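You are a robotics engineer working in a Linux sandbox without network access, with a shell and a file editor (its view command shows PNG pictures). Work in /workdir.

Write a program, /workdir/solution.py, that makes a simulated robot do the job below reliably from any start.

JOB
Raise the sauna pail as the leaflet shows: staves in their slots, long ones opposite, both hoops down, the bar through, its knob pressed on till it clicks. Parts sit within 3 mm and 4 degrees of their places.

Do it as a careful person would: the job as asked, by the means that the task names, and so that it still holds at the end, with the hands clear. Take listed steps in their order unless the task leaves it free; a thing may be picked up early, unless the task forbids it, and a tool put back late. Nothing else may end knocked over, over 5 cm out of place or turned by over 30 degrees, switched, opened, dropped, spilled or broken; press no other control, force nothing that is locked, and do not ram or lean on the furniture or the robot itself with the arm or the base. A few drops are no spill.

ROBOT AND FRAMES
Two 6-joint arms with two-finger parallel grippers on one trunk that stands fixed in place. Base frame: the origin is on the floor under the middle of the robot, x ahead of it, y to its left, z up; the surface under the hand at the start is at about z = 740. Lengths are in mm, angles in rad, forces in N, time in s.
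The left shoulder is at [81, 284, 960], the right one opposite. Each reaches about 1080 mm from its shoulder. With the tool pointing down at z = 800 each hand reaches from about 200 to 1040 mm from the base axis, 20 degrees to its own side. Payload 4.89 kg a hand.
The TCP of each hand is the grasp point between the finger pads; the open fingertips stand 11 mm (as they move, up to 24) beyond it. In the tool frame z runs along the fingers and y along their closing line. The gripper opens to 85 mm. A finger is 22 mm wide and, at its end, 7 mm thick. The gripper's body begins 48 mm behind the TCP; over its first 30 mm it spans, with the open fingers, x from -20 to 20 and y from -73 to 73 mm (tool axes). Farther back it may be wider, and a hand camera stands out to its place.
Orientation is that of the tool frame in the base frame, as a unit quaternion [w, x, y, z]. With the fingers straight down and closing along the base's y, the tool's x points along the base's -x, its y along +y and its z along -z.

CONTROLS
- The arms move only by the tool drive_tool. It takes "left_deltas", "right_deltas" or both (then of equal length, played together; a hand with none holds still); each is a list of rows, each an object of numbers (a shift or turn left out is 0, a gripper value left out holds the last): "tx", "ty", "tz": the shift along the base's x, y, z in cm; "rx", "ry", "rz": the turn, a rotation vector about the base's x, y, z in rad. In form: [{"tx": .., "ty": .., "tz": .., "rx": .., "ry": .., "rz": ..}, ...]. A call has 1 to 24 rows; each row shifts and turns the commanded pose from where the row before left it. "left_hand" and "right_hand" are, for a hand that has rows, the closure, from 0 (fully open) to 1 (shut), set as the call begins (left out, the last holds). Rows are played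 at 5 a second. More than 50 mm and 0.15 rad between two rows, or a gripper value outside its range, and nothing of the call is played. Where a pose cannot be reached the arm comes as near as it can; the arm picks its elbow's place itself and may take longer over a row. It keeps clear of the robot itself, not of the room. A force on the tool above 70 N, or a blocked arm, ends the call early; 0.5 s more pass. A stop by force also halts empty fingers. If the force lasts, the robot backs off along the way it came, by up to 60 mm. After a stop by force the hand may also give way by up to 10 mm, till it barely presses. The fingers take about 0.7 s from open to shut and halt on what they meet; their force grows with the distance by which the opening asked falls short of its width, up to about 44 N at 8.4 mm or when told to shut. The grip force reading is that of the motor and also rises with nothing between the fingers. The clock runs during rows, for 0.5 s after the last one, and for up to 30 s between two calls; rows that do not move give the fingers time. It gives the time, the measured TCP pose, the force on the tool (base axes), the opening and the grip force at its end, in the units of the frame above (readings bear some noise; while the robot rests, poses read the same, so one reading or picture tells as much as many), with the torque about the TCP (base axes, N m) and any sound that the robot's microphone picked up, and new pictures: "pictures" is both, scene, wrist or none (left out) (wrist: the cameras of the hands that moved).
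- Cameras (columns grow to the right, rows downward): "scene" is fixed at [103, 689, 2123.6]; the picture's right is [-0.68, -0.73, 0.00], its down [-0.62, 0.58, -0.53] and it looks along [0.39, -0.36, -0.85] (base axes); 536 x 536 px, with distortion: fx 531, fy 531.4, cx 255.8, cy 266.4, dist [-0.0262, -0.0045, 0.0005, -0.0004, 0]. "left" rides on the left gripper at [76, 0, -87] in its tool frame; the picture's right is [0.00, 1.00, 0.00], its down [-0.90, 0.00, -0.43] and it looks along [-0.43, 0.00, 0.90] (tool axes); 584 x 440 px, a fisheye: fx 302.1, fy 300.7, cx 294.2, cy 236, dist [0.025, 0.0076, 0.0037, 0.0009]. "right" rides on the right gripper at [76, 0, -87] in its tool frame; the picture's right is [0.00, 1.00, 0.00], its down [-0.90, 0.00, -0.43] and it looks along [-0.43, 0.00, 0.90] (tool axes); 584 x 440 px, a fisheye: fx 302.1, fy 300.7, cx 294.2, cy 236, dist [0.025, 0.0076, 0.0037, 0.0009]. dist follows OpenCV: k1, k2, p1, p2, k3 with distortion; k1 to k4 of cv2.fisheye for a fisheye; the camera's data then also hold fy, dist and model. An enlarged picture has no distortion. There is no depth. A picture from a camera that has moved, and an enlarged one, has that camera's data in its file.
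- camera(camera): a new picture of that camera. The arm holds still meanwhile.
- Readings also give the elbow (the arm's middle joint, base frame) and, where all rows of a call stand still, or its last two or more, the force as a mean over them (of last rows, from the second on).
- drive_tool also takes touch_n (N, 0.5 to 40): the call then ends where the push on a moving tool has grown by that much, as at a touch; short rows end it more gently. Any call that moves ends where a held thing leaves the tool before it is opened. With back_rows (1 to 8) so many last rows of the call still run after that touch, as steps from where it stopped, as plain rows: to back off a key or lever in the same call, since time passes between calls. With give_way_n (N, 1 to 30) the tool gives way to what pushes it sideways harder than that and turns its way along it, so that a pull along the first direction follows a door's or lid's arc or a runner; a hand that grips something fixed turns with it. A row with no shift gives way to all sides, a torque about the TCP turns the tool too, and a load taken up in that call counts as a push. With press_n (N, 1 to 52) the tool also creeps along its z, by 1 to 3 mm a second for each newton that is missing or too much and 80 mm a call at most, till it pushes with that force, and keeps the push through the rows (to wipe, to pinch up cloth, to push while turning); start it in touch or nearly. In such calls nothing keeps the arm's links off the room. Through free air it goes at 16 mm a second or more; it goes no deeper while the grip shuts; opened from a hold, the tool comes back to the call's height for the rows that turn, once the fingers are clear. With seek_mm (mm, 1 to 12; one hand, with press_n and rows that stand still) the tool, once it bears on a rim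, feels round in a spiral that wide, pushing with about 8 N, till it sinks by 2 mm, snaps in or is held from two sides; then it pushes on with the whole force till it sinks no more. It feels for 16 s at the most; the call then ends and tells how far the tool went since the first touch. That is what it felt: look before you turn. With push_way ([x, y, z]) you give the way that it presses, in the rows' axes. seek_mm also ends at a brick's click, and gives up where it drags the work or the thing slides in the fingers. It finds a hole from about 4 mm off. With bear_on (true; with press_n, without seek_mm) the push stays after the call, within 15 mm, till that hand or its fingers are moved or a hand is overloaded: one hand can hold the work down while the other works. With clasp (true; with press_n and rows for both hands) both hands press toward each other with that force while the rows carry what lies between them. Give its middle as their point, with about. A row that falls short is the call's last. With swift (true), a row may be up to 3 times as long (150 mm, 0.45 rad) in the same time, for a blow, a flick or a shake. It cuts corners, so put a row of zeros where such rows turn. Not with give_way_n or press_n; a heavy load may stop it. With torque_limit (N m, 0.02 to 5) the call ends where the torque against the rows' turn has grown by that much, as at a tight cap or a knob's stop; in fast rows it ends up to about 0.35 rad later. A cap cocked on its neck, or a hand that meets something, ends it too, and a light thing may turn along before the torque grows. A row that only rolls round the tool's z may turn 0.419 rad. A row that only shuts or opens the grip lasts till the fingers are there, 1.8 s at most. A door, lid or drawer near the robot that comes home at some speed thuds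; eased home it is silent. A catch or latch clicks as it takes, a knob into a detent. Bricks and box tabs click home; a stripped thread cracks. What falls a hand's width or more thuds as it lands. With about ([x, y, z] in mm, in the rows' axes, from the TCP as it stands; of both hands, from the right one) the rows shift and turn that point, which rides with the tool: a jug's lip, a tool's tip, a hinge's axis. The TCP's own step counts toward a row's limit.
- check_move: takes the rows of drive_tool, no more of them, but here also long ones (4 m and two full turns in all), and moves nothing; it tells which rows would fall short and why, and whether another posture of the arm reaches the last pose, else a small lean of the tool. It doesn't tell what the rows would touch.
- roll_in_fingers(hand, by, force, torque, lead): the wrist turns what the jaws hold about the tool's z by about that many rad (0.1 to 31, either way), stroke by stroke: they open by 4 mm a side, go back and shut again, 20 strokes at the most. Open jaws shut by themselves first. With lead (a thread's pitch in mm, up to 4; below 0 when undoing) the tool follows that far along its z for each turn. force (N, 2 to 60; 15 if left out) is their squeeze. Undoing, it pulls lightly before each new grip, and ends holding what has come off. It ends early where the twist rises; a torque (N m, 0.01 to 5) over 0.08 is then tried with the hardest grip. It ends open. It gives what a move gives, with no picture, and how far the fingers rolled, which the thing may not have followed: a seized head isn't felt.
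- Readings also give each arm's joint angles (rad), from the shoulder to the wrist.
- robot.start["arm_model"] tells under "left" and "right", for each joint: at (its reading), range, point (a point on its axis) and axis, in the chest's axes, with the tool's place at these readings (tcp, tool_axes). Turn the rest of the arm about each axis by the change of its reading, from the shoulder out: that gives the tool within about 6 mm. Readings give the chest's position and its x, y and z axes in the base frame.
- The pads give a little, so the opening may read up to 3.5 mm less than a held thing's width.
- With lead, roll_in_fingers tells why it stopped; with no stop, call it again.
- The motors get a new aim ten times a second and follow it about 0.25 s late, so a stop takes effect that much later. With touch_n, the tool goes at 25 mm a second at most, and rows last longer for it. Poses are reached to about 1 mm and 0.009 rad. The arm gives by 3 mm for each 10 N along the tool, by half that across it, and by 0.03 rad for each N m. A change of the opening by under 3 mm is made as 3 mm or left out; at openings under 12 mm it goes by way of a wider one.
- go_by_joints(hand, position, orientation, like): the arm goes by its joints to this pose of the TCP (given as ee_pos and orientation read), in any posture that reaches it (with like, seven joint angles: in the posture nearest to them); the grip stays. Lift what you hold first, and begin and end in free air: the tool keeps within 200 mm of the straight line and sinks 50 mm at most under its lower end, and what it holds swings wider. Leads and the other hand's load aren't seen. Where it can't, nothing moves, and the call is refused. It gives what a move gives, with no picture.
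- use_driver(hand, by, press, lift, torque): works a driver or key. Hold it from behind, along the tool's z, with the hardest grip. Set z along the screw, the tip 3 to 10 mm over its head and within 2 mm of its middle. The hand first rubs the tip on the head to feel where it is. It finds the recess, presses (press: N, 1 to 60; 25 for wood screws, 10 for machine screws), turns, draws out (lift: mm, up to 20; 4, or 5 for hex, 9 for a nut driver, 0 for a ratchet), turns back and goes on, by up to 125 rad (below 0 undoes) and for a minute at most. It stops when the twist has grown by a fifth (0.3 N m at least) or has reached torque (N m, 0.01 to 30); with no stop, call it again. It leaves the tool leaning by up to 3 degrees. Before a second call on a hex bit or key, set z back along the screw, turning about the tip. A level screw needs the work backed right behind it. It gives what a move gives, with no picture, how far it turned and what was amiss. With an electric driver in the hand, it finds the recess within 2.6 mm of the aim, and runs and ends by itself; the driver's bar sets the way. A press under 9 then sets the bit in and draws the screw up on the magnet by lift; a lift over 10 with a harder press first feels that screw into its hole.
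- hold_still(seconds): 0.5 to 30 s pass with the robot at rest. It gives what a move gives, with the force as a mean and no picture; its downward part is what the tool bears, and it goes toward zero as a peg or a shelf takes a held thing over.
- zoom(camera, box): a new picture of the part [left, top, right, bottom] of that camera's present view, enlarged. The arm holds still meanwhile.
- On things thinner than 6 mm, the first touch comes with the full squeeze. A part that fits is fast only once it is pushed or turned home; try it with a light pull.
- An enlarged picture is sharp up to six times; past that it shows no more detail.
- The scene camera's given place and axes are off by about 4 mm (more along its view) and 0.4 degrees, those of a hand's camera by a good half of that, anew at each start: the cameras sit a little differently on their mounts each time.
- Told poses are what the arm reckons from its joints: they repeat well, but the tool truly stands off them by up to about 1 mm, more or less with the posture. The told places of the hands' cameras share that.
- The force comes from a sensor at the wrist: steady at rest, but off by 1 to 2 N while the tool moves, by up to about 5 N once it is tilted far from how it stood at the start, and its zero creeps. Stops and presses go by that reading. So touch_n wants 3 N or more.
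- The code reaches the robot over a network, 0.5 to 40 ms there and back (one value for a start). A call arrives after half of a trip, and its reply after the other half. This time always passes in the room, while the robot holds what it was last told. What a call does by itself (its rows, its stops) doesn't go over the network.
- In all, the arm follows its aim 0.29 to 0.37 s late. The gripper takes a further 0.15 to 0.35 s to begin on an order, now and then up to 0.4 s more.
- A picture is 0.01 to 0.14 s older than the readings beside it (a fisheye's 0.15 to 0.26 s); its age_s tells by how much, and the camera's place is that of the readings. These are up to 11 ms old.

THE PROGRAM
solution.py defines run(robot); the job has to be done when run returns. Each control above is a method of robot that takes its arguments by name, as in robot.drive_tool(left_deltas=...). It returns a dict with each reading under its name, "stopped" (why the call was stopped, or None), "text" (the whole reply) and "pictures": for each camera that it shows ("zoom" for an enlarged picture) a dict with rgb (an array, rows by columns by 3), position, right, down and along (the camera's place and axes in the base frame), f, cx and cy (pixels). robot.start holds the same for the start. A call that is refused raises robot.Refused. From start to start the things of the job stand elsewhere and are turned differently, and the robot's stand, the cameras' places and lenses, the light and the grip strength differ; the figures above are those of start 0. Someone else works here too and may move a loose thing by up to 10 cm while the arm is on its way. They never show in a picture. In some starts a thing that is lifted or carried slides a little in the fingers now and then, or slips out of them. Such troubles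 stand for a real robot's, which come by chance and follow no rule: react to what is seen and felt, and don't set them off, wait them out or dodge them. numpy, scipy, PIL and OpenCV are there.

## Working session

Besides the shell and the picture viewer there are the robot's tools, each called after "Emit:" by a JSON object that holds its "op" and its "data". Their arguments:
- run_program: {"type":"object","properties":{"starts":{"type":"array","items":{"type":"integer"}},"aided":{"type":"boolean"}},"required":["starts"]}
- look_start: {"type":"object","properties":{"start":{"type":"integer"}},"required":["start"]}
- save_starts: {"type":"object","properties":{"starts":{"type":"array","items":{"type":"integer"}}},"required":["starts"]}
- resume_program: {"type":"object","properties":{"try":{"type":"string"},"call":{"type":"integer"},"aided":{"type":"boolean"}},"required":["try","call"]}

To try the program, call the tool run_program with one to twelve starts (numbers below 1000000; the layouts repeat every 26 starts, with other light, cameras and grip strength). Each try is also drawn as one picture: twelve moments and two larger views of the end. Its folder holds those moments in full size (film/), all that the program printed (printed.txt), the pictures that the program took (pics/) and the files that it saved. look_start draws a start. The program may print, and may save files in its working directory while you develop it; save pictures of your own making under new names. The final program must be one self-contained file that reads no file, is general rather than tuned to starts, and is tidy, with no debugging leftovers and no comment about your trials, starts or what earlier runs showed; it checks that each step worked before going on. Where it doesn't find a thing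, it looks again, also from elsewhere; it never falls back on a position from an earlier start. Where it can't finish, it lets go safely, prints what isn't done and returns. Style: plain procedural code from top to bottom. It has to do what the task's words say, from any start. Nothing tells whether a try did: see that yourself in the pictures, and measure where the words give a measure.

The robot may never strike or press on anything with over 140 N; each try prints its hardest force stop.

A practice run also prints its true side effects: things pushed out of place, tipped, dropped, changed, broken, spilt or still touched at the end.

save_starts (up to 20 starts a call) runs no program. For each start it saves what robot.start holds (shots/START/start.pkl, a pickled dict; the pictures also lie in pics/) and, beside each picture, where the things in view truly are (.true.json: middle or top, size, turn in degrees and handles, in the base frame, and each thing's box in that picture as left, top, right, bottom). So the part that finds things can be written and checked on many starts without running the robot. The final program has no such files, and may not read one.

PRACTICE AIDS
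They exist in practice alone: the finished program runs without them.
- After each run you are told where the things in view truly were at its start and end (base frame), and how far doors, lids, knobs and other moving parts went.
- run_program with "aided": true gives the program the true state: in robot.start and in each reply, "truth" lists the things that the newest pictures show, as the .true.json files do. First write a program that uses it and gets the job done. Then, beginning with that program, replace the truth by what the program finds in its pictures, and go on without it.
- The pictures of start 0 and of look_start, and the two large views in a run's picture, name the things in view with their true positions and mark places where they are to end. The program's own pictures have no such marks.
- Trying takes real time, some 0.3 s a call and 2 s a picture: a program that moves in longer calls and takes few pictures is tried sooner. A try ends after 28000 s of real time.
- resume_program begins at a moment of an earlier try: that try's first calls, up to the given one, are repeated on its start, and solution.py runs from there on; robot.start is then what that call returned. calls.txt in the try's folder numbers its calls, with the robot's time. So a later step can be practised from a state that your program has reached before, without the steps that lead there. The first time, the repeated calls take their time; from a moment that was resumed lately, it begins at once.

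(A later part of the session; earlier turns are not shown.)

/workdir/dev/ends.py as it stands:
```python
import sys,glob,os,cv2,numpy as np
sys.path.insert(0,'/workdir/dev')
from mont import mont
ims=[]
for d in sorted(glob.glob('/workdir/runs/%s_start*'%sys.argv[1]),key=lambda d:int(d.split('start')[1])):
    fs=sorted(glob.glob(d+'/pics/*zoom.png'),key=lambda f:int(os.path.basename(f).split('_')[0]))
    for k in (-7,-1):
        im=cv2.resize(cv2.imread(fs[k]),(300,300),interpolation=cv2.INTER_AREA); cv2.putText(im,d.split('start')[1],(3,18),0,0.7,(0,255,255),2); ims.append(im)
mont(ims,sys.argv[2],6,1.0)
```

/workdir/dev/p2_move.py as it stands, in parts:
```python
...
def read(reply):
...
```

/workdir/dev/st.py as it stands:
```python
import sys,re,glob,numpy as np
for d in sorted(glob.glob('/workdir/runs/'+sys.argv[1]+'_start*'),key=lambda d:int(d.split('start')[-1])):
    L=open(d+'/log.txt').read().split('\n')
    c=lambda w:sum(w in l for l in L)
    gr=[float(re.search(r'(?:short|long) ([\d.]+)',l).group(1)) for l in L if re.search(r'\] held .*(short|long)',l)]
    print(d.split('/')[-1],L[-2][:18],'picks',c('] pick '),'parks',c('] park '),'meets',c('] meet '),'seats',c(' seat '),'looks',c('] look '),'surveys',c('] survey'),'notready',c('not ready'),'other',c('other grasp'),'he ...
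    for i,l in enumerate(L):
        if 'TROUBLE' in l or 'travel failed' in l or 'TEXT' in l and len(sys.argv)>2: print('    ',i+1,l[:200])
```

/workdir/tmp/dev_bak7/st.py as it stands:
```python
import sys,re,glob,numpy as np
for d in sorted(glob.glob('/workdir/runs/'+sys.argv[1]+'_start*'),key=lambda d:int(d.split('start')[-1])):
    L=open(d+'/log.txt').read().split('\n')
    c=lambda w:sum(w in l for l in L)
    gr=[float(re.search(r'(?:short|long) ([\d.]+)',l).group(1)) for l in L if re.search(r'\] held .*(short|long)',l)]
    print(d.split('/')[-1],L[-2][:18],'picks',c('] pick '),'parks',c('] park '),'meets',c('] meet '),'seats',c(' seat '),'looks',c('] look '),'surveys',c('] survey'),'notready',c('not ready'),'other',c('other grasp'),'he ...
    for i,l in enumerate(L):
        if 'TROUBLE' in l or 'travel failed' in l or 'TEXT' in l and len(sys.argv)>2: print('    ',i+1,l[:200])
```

```bash
cd /workdir && python3 dev/final.py /workdir/solution.py | head -1 && cp solution.py tmp/final_034.py; python3 dev/st.py 033 | cut -c1-150 | head -60; grep -H "past sheet" runs/033*/log.txt; python3 dev/ends.py 033 tmp/a.png
```

```text
2983 lines; 0 long
033_start112 [1562.4|2428| 191] picks 25 parks 1 meets 16 seats 16 looks 25 surveys 1 notready 0 other 0 heldgrade min/med 0.72 0.79
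     40 [ 114.3| 532|  80] TROUBLE the part isn't where it was
     178 [ 701.0|1258| 129] TROUBLE the part didn't stay in the fingers
     260 [1039.8|1689| 154] TROUBLE the fingers met something on their way down
     266 [1072.1|1727| 159] TROUBLE the fingers met something on their way down
033_start121 [1629.4|2566| 205] picks 27 parks 3 meets 16 seats 16 looks 26 surveys 1 notready 0 other 0 heldgrade min/med 0.63 0.78
     41 [ 119.4| 541|  82] TROUBLE the fingers met something on their way down
     128 [ 493.4|1010| 121] TROUBLE the part didn't stay in the fingers
     260 [1083.2|1763| 168] TROUBLE the fingers met something on their way down
     284 [1195.2|1899| 178] TROUBLE the fingers met something on their way down
033_start122 [2230.4|4803|2103] picks 5 parks 4 meets 1 seats 1 looks 18 surveys 26 notready 0 other 0 heldgrade min/med 0.82 0.83
     75 [ 327.2|1079| 296] TROUBLE no long stave was found that can be taken
     89 [ 488.2|1439| 460] TROUBLE no long stave was found that can be taken
     115 [ 737.7|1990| 716] TROUBLE no long stave was found that can be taken
     145 [1077.2|2700|1058] TROUBLE no long stave was found that can be taken
     159 [1242.4|3024|1219] TROUBLE no long stave was found that can be taken
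     173 [1405.5|3324|1369] TROUBLE no long stave was found that can be taken
     187 [1532.9|3607|1533] TROUBLE no long stave was found that can be taken
     194 [1625.1|3768|1604] TROUBLE no long stave was found that can be taken
     209 [1787.0|4064|1746] TROUBLE no long stave was found that can be taken
     235 [2043.9|4505|1962] TROUBLE no long stave was found that can be taken
     242 [2104.9|4621|2029] TROUBLE no long stave was found that can be taken
     249 [2197.8|4786|2103] TROUBLE no long stave was found that can be taken
033_start123 [1571.5|2438| 178] picks 23 parks 3 meets 17 seats 17 looks 19 surveys 1 notready 0 other 0 heldgrade min/med 0.61 0.77
033_start124 [1719.2|2727| 189] picks 23 parks 1 meets 19 seats 28 looks 22 surveys 1 notready 0 other 0 heldgrade min/med 0.63 0.74
     51 [ 173.5| 601|  81] TROUBLE the part slipped out of the left hand
     144 [ 559.9|1109| 113] TROUBLE a stave didn't go into its slot
     148 [ 588.2|1158| 119] TROUBLE the stave sits otherwise in the hand than it has to
     152 [ 612.4|1189| 120] TROUBLE the hands found no way to meet
     256 [1019.8|1705| 145] TROUBLE the part didn't stay in the fingers
033_start125 [1600.7|2571| 194] picks 24 parks 1 meets 18 seats 19 looks 21 surveys 1 notready 0 other 0 heldgrade min/med 0.7 0.8
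     47 [ 143.6| 558|  74] TROUBLE a stave didn't go into its slot
     89 [ 358.9| 820| 100] TROUBLE the part slipped out of the right hand
     154 [ 626.0|1162| 124] TROUBLE a stave didn't go into its slot
     392 [1481.6|2380| 187] TROUBLE the part slipped out of the right hand
033_start126 [1516.3|2341| 176] picks 23 parks 3 meets 16 seats 16 looks 19 surveys 1 notready 0 other 0 heldgrade min/med 0.7 0.805
033_start127 [1517.7|2442| 173] picks 23 parks 3 meets 17 seats 16 looks 18 surveys 1 notready 0 other 0 heldgrade min/med 0.61 0.78
033_start128 [1577.9|2440| 170] picks 22 parks 0 meets 20 seats 16 looks 18 surveys 1 notready 0 other 0 heldgrade min/med 0.67 0.82
     42 [ 139.7| 460|  68] travel failed {'right': array([ 769.77, -330.14,  914.12]), 'left': array([ 686.78, -287.66,  946.05])} {'right': array([-0
     43 [ 139.7| 460|  68] TROUBLE the arms found no way
     137 [ 582.4|1019| 106] TROUBLE the part didn't stay in the fingers
     179 [ 778.6|1275| 124] TROUBLE the stave sits otherwise in the hand than it has to
     359 [1451.8|2213| 161] TROUBLE the part slipped out of the right hand
033_start129 [1550.2|2526| 207] picks 23 parks 3 meets 17 seats 16 looks 19 surveys 2 notready 0 other 0 heldgrade min/med 0.7 0.8
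033_start130 [1456.8|2338| 182] picks 22 parks 1 meets 17 seats 16 looks 18 surveys 1 notready 0 other 0 heldgrade min/med 0.69 0.77
     75 [ 275.3| 711|  95] TROUBLE the fingers met something on their way down
033_start131 [1609.7|2475| 190] picks 24 parks 3 meets 16 seats 16 looks 24 surveys 1 notready 0 other 0 heldgrade min/med 0.71 0.81
     49 [ 173.1| 578|  84] TROUBLE the stave wasn't felt where it was seen
     263 [1138.8|1773| 160] TROUBLE the part isn't where it was
runs/033_start112/log.txt:[ 923.0|1541| 147]    past sheet [ 0.   29.94  0.  ]
runs/033_start124/log.txt:[ 950.9|1618| 141]    past sheet [ -1.34 -25.58  -0.  ]
```

```bash
cd /workdir; cp dev/p*.py tmp/dev_bak11/; grep -E "survey|look " runs/033_start122/log.txt | head -12 | cut -c1-620; cat dev/sv.py; python3 - <<'E'
import re
def show(f,*ns):
    s=open('/workdir/dev/'+f).read()
    for n in ns:
        m=re.search(r'^def %s\(.*?(?=^def |\Z)'%n,s,re.S|re.M)
        print(m.group(0).rstrip()+'\n' if m else n+' none')
show('p5_find.py','find_staves')
E
grep -n "^def " dev/p5_find.py | cut -c1-100
```

```text
[  69.3| 569| 106] survey 8 views 13 [('s', 813.0, 182.0, 768.0, 0.78), ('s', 656.0, 162.0, 746.0, 0.77), ('s', 610.0, 135.0, 746.0, 0.76), ('s', 708.0, 498.0, 747.0, 0.72), ('l', 728.0, 550.0, 747.0, 0.72), ('s', 859.0, 24.0, 755.0, 0.7), ('s', 942.0, 327.0, 748.0, 0.66), ('s', 919.0, 397.0, 749.0, 0.6)]
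[ 104.5| 598| 114] look left [728.04 550.03] views 37 left 8 [('l', 728.0, 550.0, 747.0, 0.86), ('s', 708.0, 498.0, 747.0, 0.8)]
[ 163.1| 672| 118] look left [656.23 162.05] views 47 left 7 [('s', 610.0, 136.0, 747.0, 0.88), ('s', 656.0, 163.0, 747.0, 0.89)]
[ 213.1| 834| 201] survey 7 views 51 [('s', 611.0, 135.0, 746.0, 0.77), ('s', 813.0, 181.0, 769.0, 0.76), ('s', 859.0, 23.0, 755.0, 0.75), ('s', 708.0, 499.0, 746.0, 0.75), ('s', 942.0, 327.0, 747.0, 0.74), ('s', 749.0, 301.0, 769.0, 0.72), ('s', 920.0, 398.0, 747.0, 0.68)]
[ 249.3| 867| 208] look left [942.1  327.36] views 75 left 7 [('s', 942.0, 327.0, 747.0, 0.88), ('s', 919.0, 397.0, 747.0, 0.82)]
[ 327.2|1069| 288] survey 7 views 79 [('s', 610.0, 135.0, 747.0, 0.86), ('s', 708.0, 498.0, 747.0, 0.81), ('s', 749.0, 300.0, 769.0, 0.8), ('s', 919.0, 397.0, 748.0, 0.79), ('s', 812.0, 182.0, 769.0, 0.77), ('s', 909.0, 280.0, 748.0, 0.76), ('s', 859.0, 24.0, 756.0, 0.73)]
[ 387.2|1224| 369] survey 7 views 133 [('s', 910.0, 280.0, 746.0, 0.83), ('s', 813.0, 181.0, 768.0, 0.78), ('s', 750.0, 300.0, 769.0, 0.78), ('s', 920.0, 397.0, 746.0, 0.76), ('s', 708.0, 498.0, 746.0, 0.75), ('s', 611.0, 135.0, 746.0, 0.74), ('s', 859.0, 24.0, 756.0, 0.71)]
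[ 427.7|1261| 378] look left [859.45  23.67] views 157 left 7 [('s', 858.0, 23.0, 756.0, 0.81)]
[ 488.2|1430| 452] survey 7 views 160 [('s', 610.0, 135.0, 747.0, 0.83), ('s', 708.0, 498.0, 747.0, 0.82), ('s', 812.0, 181.0, 769.0, 0.81), ('s', 749.0, 300.0, 769.0, 0.8), ('s', 909.0, 280.0, 747.0, 0.8), ('s', 859.0, 23.0, 755.0, 0.79), ('s', 919.0, 397.0, 746.0, 0.76)]
[ 550.7|1592| 539] survey 7 views 214 [('s', 707.0, 498.0, 746.0, 0.82), ('s', 813.0, 182.0, 769.0, 0.81), ('s', 611.0, 135.0, 746.0, 0.79), ('s', 909.0, 280.0, 746.0, 0.78), ('s', 749.0, 300.0, 769.0, 0.74), ('s', 919.0, 398.0, 747.0, 0.74), ('s', 859.0, 23.0, 756.0, 0.72)]
[ 590.9|1626| 546] look left [859.36  23.31] views 238 left 7 [('s', 858.0, 23.0, 756.0, 0.83)]
[ 650.8|1795| 618] survey 7 views 241 [('s', 749.0, 300.0, 769.0, 0.85), ('s', 610.0, 135.0, 747.0, 0.81), ('s', 708.0, 498.0, 747.0, 0.8), ('s', 859.0, 23.0, 756.0, 0.79), ('s', 812.0, 181.0, 769.0, 0.79), ('s', 909.0, 280.0, 747.0, 0.76), ('s', 919.0, 398.0, 748.0, 0.69)]
# sv.py rundir out cols size idx...   montage of saved views
import sys,pickle,cv2,numpy as np
d,out,cols,size=sys.argv[1],sys.argv[2],int(sys.argv[3]),int(sys.argv[4])
ims=[]
for i in sys.argv[5:]:
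    v=pickle.load(open(f'{d}/views_{int(i):03d}.pkl','rb')); im=cv2.imdecode(v['rgb'],1)[:,:,::-1].copy(); h=cv2.imdecode(v['hidden'],0) if 'hidden' in v else (cv2.imdecode(v['arms at'],0)<255).astype(np.uint8)
    cv2.drawContours(im,cv2.findContours(h,cv2.RETR_LIST,cv2.CHAIN_APPROX_SIMPLE)[0],-1,(255,0,255),1)
    k=size/max(im.shape[:2]); im=cv2.resize(im,None,fx=k,fy=k,interpolation=cv2.INTER_AREA); c=np.zeros((size,size,3),np.uint8); c[:im.shape[0],:im.shape[1]]=im[:size,:size]
    cv2.putText(c,i+v['camera'][0],(4,16),0,.6,(0,255,255),2); ims.append(c)
while len(ims)%cols: ims.append(0*ims[0])
cv2.imwrite(out,np.vstack([np.hstack(ims[k:k+cols]) for k in range(0,len(ims),cols)]))
def find_staves(views, centre, radius, more_views=()):
    """The staves that the views show within the radius round centre."""
    plans = [plan_view(view, centre, radius + 55) for view in views]
    for plan in plans:
        plan["strips"] = strip_maps(plan)
    staves, doubtful = [], []

    def best_fit(guesses):
        least = max(0.55, max(guess[0] for guess in guesses) - 0.12)
        fits = [fitted_stave(kind, T, [*views, *more_views], []) for score, kind, T in guesses
                if score >= least and has_room({"kind": kind, "pose": shift(z=3) @ T})]
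        return max(fits + [{"grade": 0}], key=lambda fit: fit["grade"])

    def weigh(guesses):
        stave = best_fit(guesses)
        if 0.35 < stave["grade"] < 0.85:
            again = lying_guesses(stave_centre(stave), [stave["pose"][:3, :3]], plans)
            stave = max(stave, best_fit(again), key=lambda fit: fit["grade"])
        sure = stave["grade"] > 0.75 and not any(clash(other, stave) for other in staves)
        (staves if sure else doubtful).append(stave)

    def taken(point, way):
        return any(depth_in(STAVES[other["kind"]], other["pose"], point) > -10
                   and abs(way @ other["pose"][:3, 2]) > 0.85 for other in staves)

    for guess in (leaning_guesses(plans) if world["placed"] else []) + standing_guesses(plans):
        if not taken(apply(guess[2], stave_middle("short")), guess[2][:3, 2]):
            weigh([guess])
    rolls = rotation(np.radians([0, -22, 22, -50, 50, -75, 75, 90])[:, None] * EZ)
    for _, point, way in strip_axes(plans):
        if not taken(point, way):
            weigh(lying_guesses(point, axes_from(way, np.cross(EZ, way)) @ rolls, plans))
    for stave in sorted(doubtful, key=lambda fit: -fit["grade"]):
        if stave["grade"] > 0.35 and not any(clash(other, stave) for other in staves):
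            guesses = [(stave["kind"], stave["pose"])]
            guesses += [("long", T) for T in as_long(stave) if has_room({"kind": "long", "pose": T})]
            stave = max((fitted_stave(kind, T, [*views, *more_views], staves + in_slots()) for kind, T in guesses),
                        key=lambda fit: fit["grade"] + 0.07 * (fit["kind"] == "long"))
            if stave["grade"] > (0.64 if at_wall(stave) else 0.5) and not any(clash(other, stave) for other in staves):
                staves.append(stave)
    return staves

2:def solid(pieces, spacing):
21:def stave_section(radius, z):
28:def stave_model(top, spacing):
39:def joined(parts):
50:def depth_in(model, T, points):
56:def blocked(model, points, ways, margin=0.0):
66:def visible_edges(model, T, eye, creases=0.0):
86:def fit_model(model, T, views, reaches, sign=1, spread=(6, 6, 6, 0.1, 0.1, 0.15), covers=()):
122:def showing(views, points, most=5):
135:def stave_middle(kind):
143:def warmth(rgb):
149:def wood_tint(rgb):
154:def plan_view(view, centre, radius):
170:def edge_strength(plan, angle):
178:def plan_spots(plan, points):
185:def cells(spots, size):
190:def strip_maps(plan):
209:def strip_score(plan, middles, ways):
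221:def strip_axes(plans):
248:def distinct_axes(axes, alike, most):
264:def outline_score(model, T, shifts, plans):
276:def lying_guesses(middle, attitudes, plans):
290:def best_guesses(guesses):
301:def standing_guesses(plans):
321:def leaning_guesses(plans):
337:def stave_core(stave):
342:def stave_centre(stave):
346:def clash(a, b):
352:def fitted_stave(kind, T, views, known):
371:def from_edge(point):
376:def has_room(stave):
384:def at_wall(stave):
389:def as_long(stave):
396:def find_staves(views, centre, radius, more_views=()):
```

View /workdir/tmp/a.png

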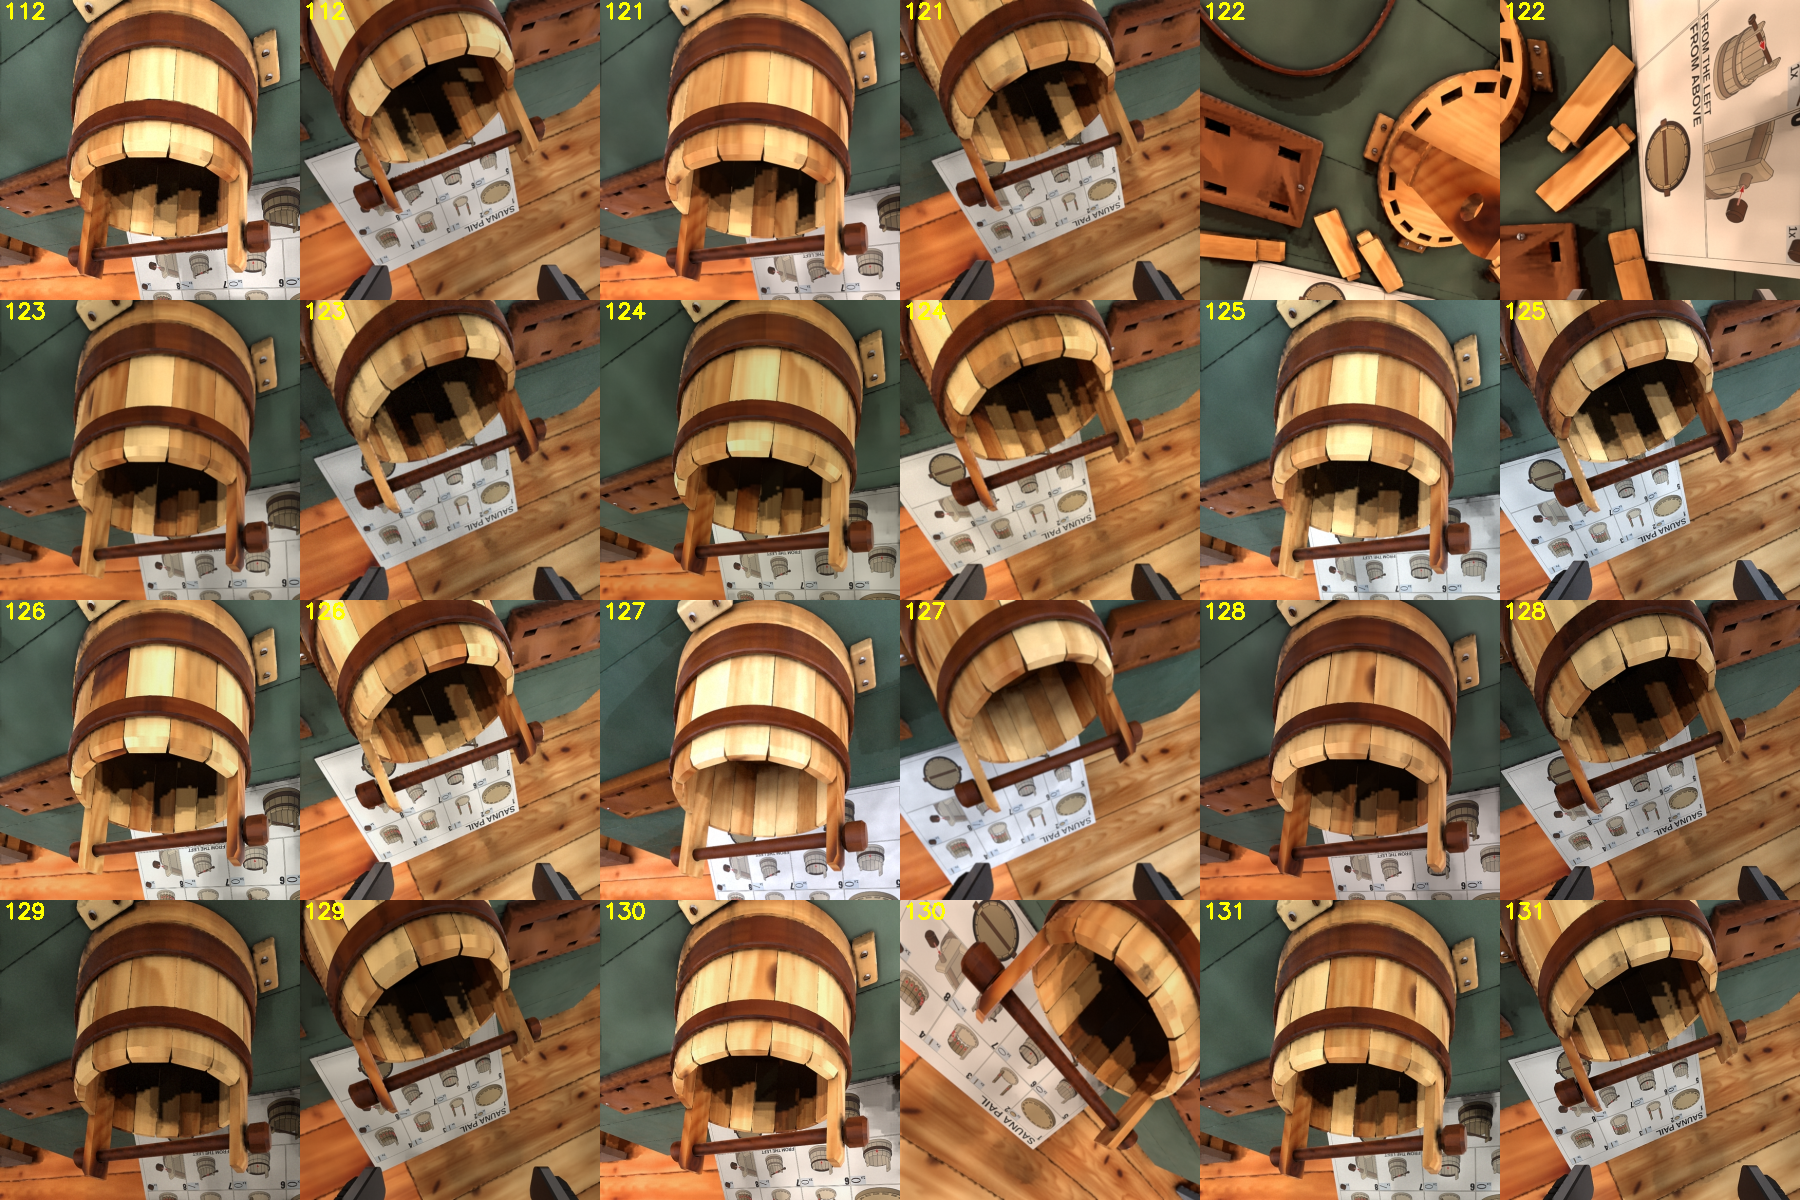

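```bash
cd /workdir; sed -n 1,42p runs/033_start122/log.txt | grep -v "trim" | cut -c1-200 | head -24; sed -n 141,168p dev/p5_find.py; sed -n 190,246p dev/p5_find.py; sed -n 352,394p dev/p5_find.py; grep -n "def make_view" -A32 dev/p3_cam.py; grep -n "def paper\|def dark_wood\|def mat\|def green" -A6 dev/p*.py; grep -n "wood_tint\|warmth(\|dark_wood\|paper" dev/p*.py | cut -c1-150
```

```text
[  17.9|  21|   2] slots left 0.58 [710.83   1.63 763.6 ] 0.1162350620936126
[  17.9|  21|   2] slots left 0.84 [708.67  -0.57 762.63] 0.1760622362378776
[  17.9|  21|   2] slots left 0.6 [709.56   1.74 763.47] 0.1303630665107531
[  17.9|  21|   2] slots left 0.61 [711.    -1.6  763.39] 0.14049812087945163
[  17.9|  21|   2] slots left 0.96 [708.12  -0.92 763.71] 0.1917550929585041
[  17.9|  21|   2] slots left 0.62 [712.04  -0.75 763.65] 0.1433441565731518
[  17.9|  21|   2] mount left [0.76 1.01 0.24] [-0.92  0.94  4.2 ] [710.14  -0.12 763.65] [-0.18  0.32 -2.58] rms 0.289516468502198
[  17.9|  21|   2] slots left 0.58 [710.18  -0.13 763.71] 0.11857086724360996
[  17.9|  21|   2] slots left 0.84 [710.15  -0.47 763.87] 0.17610294761459075
[  17.9|  21|   2] slots left 0.6 [710.33   0.05 763.58] 0.12950383280548672
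[  17.9|  21|   2] slots left 0.62 [710.26   0.1  763.5 ] 0.14007334008476435
[  17.9|  21|   2] slots left 0.95 [709.84  -0.08 763.47] 0.19082803849162452
[  17.9|  21|   2] slots left 0.6 [710.26  -0.16 763.77] 0.13255345326022816
[  17.9|  21|   2] mount left [0.73 1.04 0.25] [-0.82  1.01  4.26] [710.14  -0.13 763.64] [-0.13  0.32  0.42] rms 0.2873212409407654
[  39.6|  46|   3] slots right 0.59 [708.83  -1.06 762.66] 0.12962713980486937
[  39.6|  46|   3] slots right 0.88 [709.91   1.4  762.94] 0.18008579020157556
[  39.6|  46|   3] slots right 0.59 [708.3    0.24 763.01] 0.1397648486742879
[  39.6|  46|   3] slots right 0.7 [711.73  -0.07 763.17] 0.16552799631651147
[  39.6|  46|   3] slots right 0.87 [710.47   1.62 763.94] 0.192603288591813
[  39.6|  46|   3] slots right 0.53 [711.02  -1.35 762.93] 0.10411058528689589
[  39.6|  46|   3] mount right [-1.36 -0.13 -0.66] [ 1.8  -0.39  0.73] [710.02  -0.02 763.53] [0.33 0.34 0.34] rms 0.23599061411006866
[  39.6|  46|   3] slots right 0.59 [710.13  -0.1  763.23] 0.12732979250144608
[  39.6|  46|   3] slots right 0.85 [709.9   -0.22 763.65] 0.16853347994641174
[  39.6|  46|   3] slots right 0.6 [709.93   0.03 763.58] 0.1424095850128274


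def warmth(rgb):
    """Near zero on the bench's top and on paper, above 0.3 on wood."""
    rgb = rgb.astype(np.float32) + 15
    return np.log(rgb[..., 0] / rgb[..., 2])


def wood_tint(rgb):
    """The warmth, taken for that of wood where the picture is too bright to show it."""
    return np.maximum(warmth(rgb), np.float32(0.3) * (rgb[..., 0] > 250))


def plan_view(view, centre, radius):
    """The view laid flat on the bench, with the strength of its edges in 16 directions."""
    low = np.round(centre[:2]) - 5 * (radius // 5)
    points = level_grid(low, low + 10 * (radius // 5), PLAN_LEVEL, PLAN_STEP)
    uv = project(view, points)
    seen = in_sight(view, points, uv)
    blur = max(0.5, 0.45 * PLAN_STEP * scale_of(view, centre))
    rgb = sample(cv2.GaussianBlur(view["rgb"], (0, 0), blur), uv)
    shades = np.dstack([np.log(rgb[..., 0].astype(np.float32) + 15), 0.6 * warmth(rgb)])
    slopes = [cv2.Sobel(shades, -1, dx, 1 - dx) * seen[..., None] for dx in (0, 1)]
    plan = {"view": view, "eye": camera_pose(view)[:3, 3], "low": low, "seen": seen, "rgb": rgb, "slopes": slopes}
    edges = [cv2.dilate(edge_strength(plan, k * np.pi / 8), np.ones((3, 3))) for k in range(16)]
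    plan["edges"] = (100 * np.where(seen, edges, 0.45)).astype(np.uint8)
    return plan

def strip_maps(plan):
    """For each direction, how much the plan looks like a strip of light wood that runs this way.

    Each map is turned so that its strips run down the rows, and has a quarter of the rows.
    """
    size = len(plan["seen"])
    wood = np.clip((wood_tint(plan["rgb"]) - 0.1) / 0.15, 0, 1) * np.clip(plan["rgb"][..., 0] / np.float32(170), 0.6, 1)
    maps = []
    for angle in np.arange(PLAN_TURNS) * np.pi / PLAN_TURNS:
        layers = np.dstack([edge_strength(plan, angle + np.pi / 2), edge_strength(plan, angle - np.pi / 2), wood])
        turn = cv2.getRotationMatrix2D(2 * ((size - 1) / 2,), -np.degrees(angle), 1)
        layers = cv2.dilate(cv2.warpAffine(layers, turn, (size, size)), np.ones((1, 2)))
        layers = cv2.blur(cv2.resize(layers, (size, size // 4), interpolation=cv2.INTER_AREA), (1, 13))
        maps.append(np.max([np.minimum(np.roll(layers[..., 0], half, 1), np.roll(layers[..., 1], -half, 1))
                            * cv2.blur(layers[..., 2], (2 * half - 5, 1)) * (1 if half > 11 else 0.8)
                            for half in range(5, 18)], 0))
    return np.array(maps, np.float16)


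def strip_score(plan, middles, ways):
    """The strip maps' values for axes through middles along ways; NaN where the plan doesn't show them."""
    size = len(plan["seen"])
    spots = plan_spots(plan, middles)
    way = plan_spots(plan, middles + ways) - spots
    k = np.rint(np.arctan2(way[..., 1], way[..., 0]) * PLAN_TURNS / np.pi).astype(int) % PLAN_TURNS
    c, s, d = np.cos(k * np.pi / PLAN_TURNS), np.sin(k * np.pi / PLAN_TURNS), spots - (size - 1) / 2
    d = np.stack([c * d[..., 0] + s * d[..., 1], c * d[..., 1] - s * d[..., 0]], -1)
    rows, columns = cells(d + (size - 1) / 2, size)
    return np.where(plan["seen"][cells(spots, size)], plan["strips"][k, rows // 4, columns].astype(float), np.nan)


def strip_axes(plans):
    """Axes in space, as merit, point and direction, along which the plans agree on a strip of wood."""
    found = []
    height, slope = grid(np.arange(TABLE + 7, TABLE + 62, 3), np.tan(np.radians(np.arange(-32, 33, 4))))
    possible = height - 30 * np.abs(slope) > TABLE + 6
    height, slope = height[possible], slope[possible]
    for plan in plans:
        middle, peaks = (len(plan["seen"]) - 1) / 2, []
        strips = np.array([cv2.blur(layer.astype(np.float32), (3, 3)) for layer in plan["strips"]])
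        nearby = np.array([cv2.dilate(layer, np.ones((9, 7))) for layer in strips])
        for k, row, column in zip(*np.nonzero((strips == nearby) & (strips > 0.25))):
            R = rotation(EZ * k * np.pi / PLAN_TURNS)
            spot = R[:2, :2] @ [4 * row + 1.5 - middle, column - middle] + middle
            peaks.append((strips[k, row, column], np.append(plan["low"] + PLAN_STEP * spot, PLAN_LEVEL), R[:, 0]))
        for _, spot, way in distinct_axes(peaks, 0.94, 80):
            ray = (spot - plan["eye"]) / (PLAN_LEVEL - plan["eye"][2])
            middles = plan["eye"] + (height - plan["eye"][2])[:, None] * ray
            ways = unit(way + slope[:, None] * ray)
            trio = middles + np.array([-15, 0, 15])[:, None, None] * ways
            scores = np.array([strip_score(other, trio, ways).mean(0) for other in plans])
            count = np.isfinite(scores).sum(0)
            merit = np.nansum(scores, 0) / (count + 0.3) * (count > 1) - 0.001 * (height - TABLE) - 0.1 * np.abs(slope)
            best = merit.argmax()
            found.append((merit[best], middles[best], ways[best]))
    return distinct_axes([axis for axis in found if axis[0] > 0.22], 0.99, 90)

def fitted_stave(kind, T, views, known):
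    """The stave that the views show near the pose T, with a grade from 0 to 1."""
    views = showing(views, apply(T, STAVES[kind]["corners"]))
    covers = [(STAVES[other["kind"]], other["pose"]) for other in known if length(stave_centre(other) - T[:3, 3]) < 260]
    T, grade = fit_model(ROUGH_STAVES[kind], T, views[:4], (4, 2.5), covers=covers)
    if grade > 0.4:
        T, grade = max((fit_model(STAVES[kind], T @ np.diag(signs + (1,)), views, (2.2, 1.5), covers=covers)
                        for signs in FLIPS[:2]), key=lambda fit: fit[1])
    stave = {"kind": kind, "pose": T}
    core = stave_core(stave)
    spots = [(view, project(view, core)) for view in views]
    colours = [sample(view["rgb"], uv)[in_sight(view, core, uv)] for view, uv in spots]
    colours = np.concatenate(colours + [np.zeros((1, 3))])
    wooden = np.clip(5 * (wood_tint(colours) > 0.15).mean() - 3.6, 0, 1)
    light = np.clip(np.percentile(colours[:, 0], 80) / 60 - 1.3, 0, 1)
    stave["grade"] = grade * wooden * light * (len(views) > 1) * has_room(stave)
    return stave


def from_edge(point):
    """How far inside the bench's outline a point lies."""
    return cv2.pointPolygonTest(world["bench"], (float(point[0]), float(point[1])), True)


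def has_room(stave):
    """Whether a stave can be there: on the bench and not inside anything fixed."""
    core = stave_core(stave)
    standing = [part for other in in_slots() for part in stave_boxes(other)]
    inside = box_gaps(np.hstack([core, np.zeros((len(core), 1))]), world["fixed"] + world["easel"] + standing, 1.0) < -1
    return from_edge(core.mean(0)) > -25 and inside.mean() < 0.15 and TABLE - 3 < core[:, 2].min() < TABLE + 60


def at_wall(stave):
    """Whether a stave stands at the pail's wall, whose own edges look much like one."""
    return abs(stave["pose"][2, 2]) > 0.6 and length((stave_centre(stave) - world["base"][:3, 3])[:2]) < 140


def as_long(stave):
    """Poses of a long stave of which only as much shows as of this short one."""
    middle = pose_of(stave_middle("short"))
    return [stave["pose"] @ middle @ np.diag(signs + (1,)) @ invert(middle) @ shift(z=z)
            for signs in FLIPS[::3] for z in (0, TOP["short"] - TOP["long"]) if stave["kind"] == "short"]

2:def make_view(picture, camera):
3-    """A picture with its camera's pose as told; the mount's error is added by camera_pose."""
4-    axes = np.stack([picture["right"], picture["down"], picture["along"]], -1)
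5-    return {"rgb": np.asarray(picture["rgb"]), "camera": camera,
6-            "told": pose_of(picture["position"], Rotation.from_matrix(axes).as_matrix()),
7-            "focal": np.array([picture["f"], picture.get("fy", picture["f"])]),
8-            "centre": np.array([picture["cx"], picture["cy"]]),
9-            "model": picture.get("model"), "dist": picture.get("dist")}
10-
11-
12-def camera_pose(view):
13-    return view["told"] @ world["mount"].get(view["camera"], np.eye(4))
14-
15-
16-def to_pixels(view, d):
17-    """Pixels of points given in the camera's own axes."""
18-    if view["model"] == "fisheye":
19-        r = np.hypot(d[..., 0], d[..., 1]) + 1e-9
20-        t = np.arctan2(r, d[..., 2])
21-        bent = t * np.polyval(np.append(view["dist"][::-1], 1), t * t)
22-        xy = d[..., :2] * (bent / r)[..., None]
23-    else:
24-        xy = d[..., :2] / np.maximum(d[..., 2:], 1e-3)
25-        if view["model"]:
26-            r2 = np.minimum((xy * xy).sum(-1, keepdims=True), 2)
27-            xy = xy * (1 + view["dist"][0] * r2 + view["dist"][1] * r2 * r2)
28-    return xy * view["focal"] + view["centre"]
29-
30-
31-def project(view, points):
32-    T = camera_pose(view)
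33-    return to_pixels(view, (points - T[:3, 3]) @ T[:3, :3])
34-
dev/p6_things.py:67:def dark_wood(rgb):
dev/p6_things.py-68-    red, green = rgb[..., 0].astype(np.float32), rgb[..., 1]
dev/p6_things.py-69-    return np.clip((red - 1.15 * green - 2) / 12, 0, 1) * np.clip((185 - red) / 30, 0, 1) * (green < 0.6 * red + 6)
dev/p6_things.py-70-
dev/p6_things.py-71-
dev/p6_things.py-72-def light_wood(rgb):
dev/p6_things.py-73-    return np.clip((wood_tint(rgb) - 0.2) / 0.1, 0, 1) * np.clip((rgb[..., 0] - np.float32(150)) / 25, 0, 1)
--
dev/p6_things.py:80:def paper(rgb):
dev/p6_things.py-81-    return ((warmth(rgb) < 0.22) & (rgb.min(-1) > 135)).astype(np.float32)
dev/p6_things.py-82-
dev/p6_things.py-83-
dev/p6_things.py-84-def holes(rgb):
dev/p6_things.py-85-    red = rgb[..., 0].astype(np.float32)
dev/p6_things.py-86-    wood = cv2.morphologyEx(red, cv2.MORPH_CLOSE, np.ones((21, 21)))
--
dev/p6_things.py:101:def matches(values, points, wanted, unwanted, angles, most):
dev/p6_things.py-102-    """The best places, as score and pose, for a pattern: values high at the wanted spots, low at the unwanted."""
dev/p6_things.py-103-    half = int(length(np.vstack([wanted, unwanted])).max() / MAP_STEP) + 2
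dev/p6_things.py-104-    best, turn = np.full(values.shape, -1, np.float32), np.zeros(values.shape)
dev/p6_things.py-105-    for angle in angles:
dev/p6_things.py-106-        kernel = np.zeros((2 * half + 1,) * 2, np.float32)
dev/p6_things.py-107-        for spots, weight in ((wanted, 1), (unwanted, -1)):
dev/p5_find.py:143:def warmth(rgb):
dev/p5_find.py:144:    """Near zero on the bench's top and on paper, above 0.3 on wood."""
dev/p5_find.py:149:def wood_tint(rgb):
dev/p5_find.py:151:    return np.maximum(warmth(rgb), np.float32(0.3) * (rgb[..., 0] > 250))
dev/p5_find.py:162:    shades = np.dstack([np.log(rgb[..., 0].astype(np.float32) + 15), 0.6 * warmth(rgb)])
dev/p5_find.py:196:    wood = np.clip((wood_tint(plan["rgb"]) - 0.1) / 0.15, 0, 1) * np.clip(plan["rgb"][..., 0] / np.float32(170), 0.6, 1)
dev/p5_find.py:306:    woods = [np.where(plan["seen"], wood_tint(plan["rgb"]) > 0.2, 0.6) for plan in plans]
dev/p5_find.py:365:    wooden = np.clip(5 * (wood_tint(colours) > 0.15).mean() - 3.6, 0, 1)
dev/p6_things.py:67:def dark_wood(rgb):
dev/p6_things.py:73:    return np.clip((wood_tint(rgb) - 0.2) / 0.1, 0, 1) * np.clip((rgb[..., 0] - np.float32(150)) / 25, 0, 1)
dev/p6_things.py:80:def paper(rgb):
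dev/p6_things.py:81:    return ((warmth(rgb) < 0.22) & (rgb.min(-1) > 135)).astype(np.float32)
dev/p6_things.py:163:    score, T = matches(mosaic(views, paper, points), points, level_spots([3, 7, 14, 25], along),
dev/p6_things.py:178:    seen = mosaic(views, lambda rgb: paper(rgb) * (rgb[..., 0] < 252), apply(world["sheet"], spots), 2)
dev/p6_things.py:188:        found = matches(mosaic(views, dark_wood, points), points, ring, beside, [0], 2)
dev/p6_things.py:194:        found = matches(mosaic(views, dark_wood, points), points, wanted, unwanted, np.arange(120) * np.pi / 60, 2)
dev/p6_things.py:199:        found += matches(mosaic(views, dark_wood, points), points, circle(4, 8, 10), circle(21, 25), [0], 5)
dev/p6_things.py:213:    dark = mosaic(views, dark_wood, points, 2) ** 2
dev/p9_rest.py:184:        fits.append((grade * (0.55 + 0.5 * band(dark_wood, T, height / 2)), T))
dev/p9_rest.py:287:        dark = min(dark_wood(sample(view["rgb"], project(view, apply(T, body)))).mean() for view in views)
```

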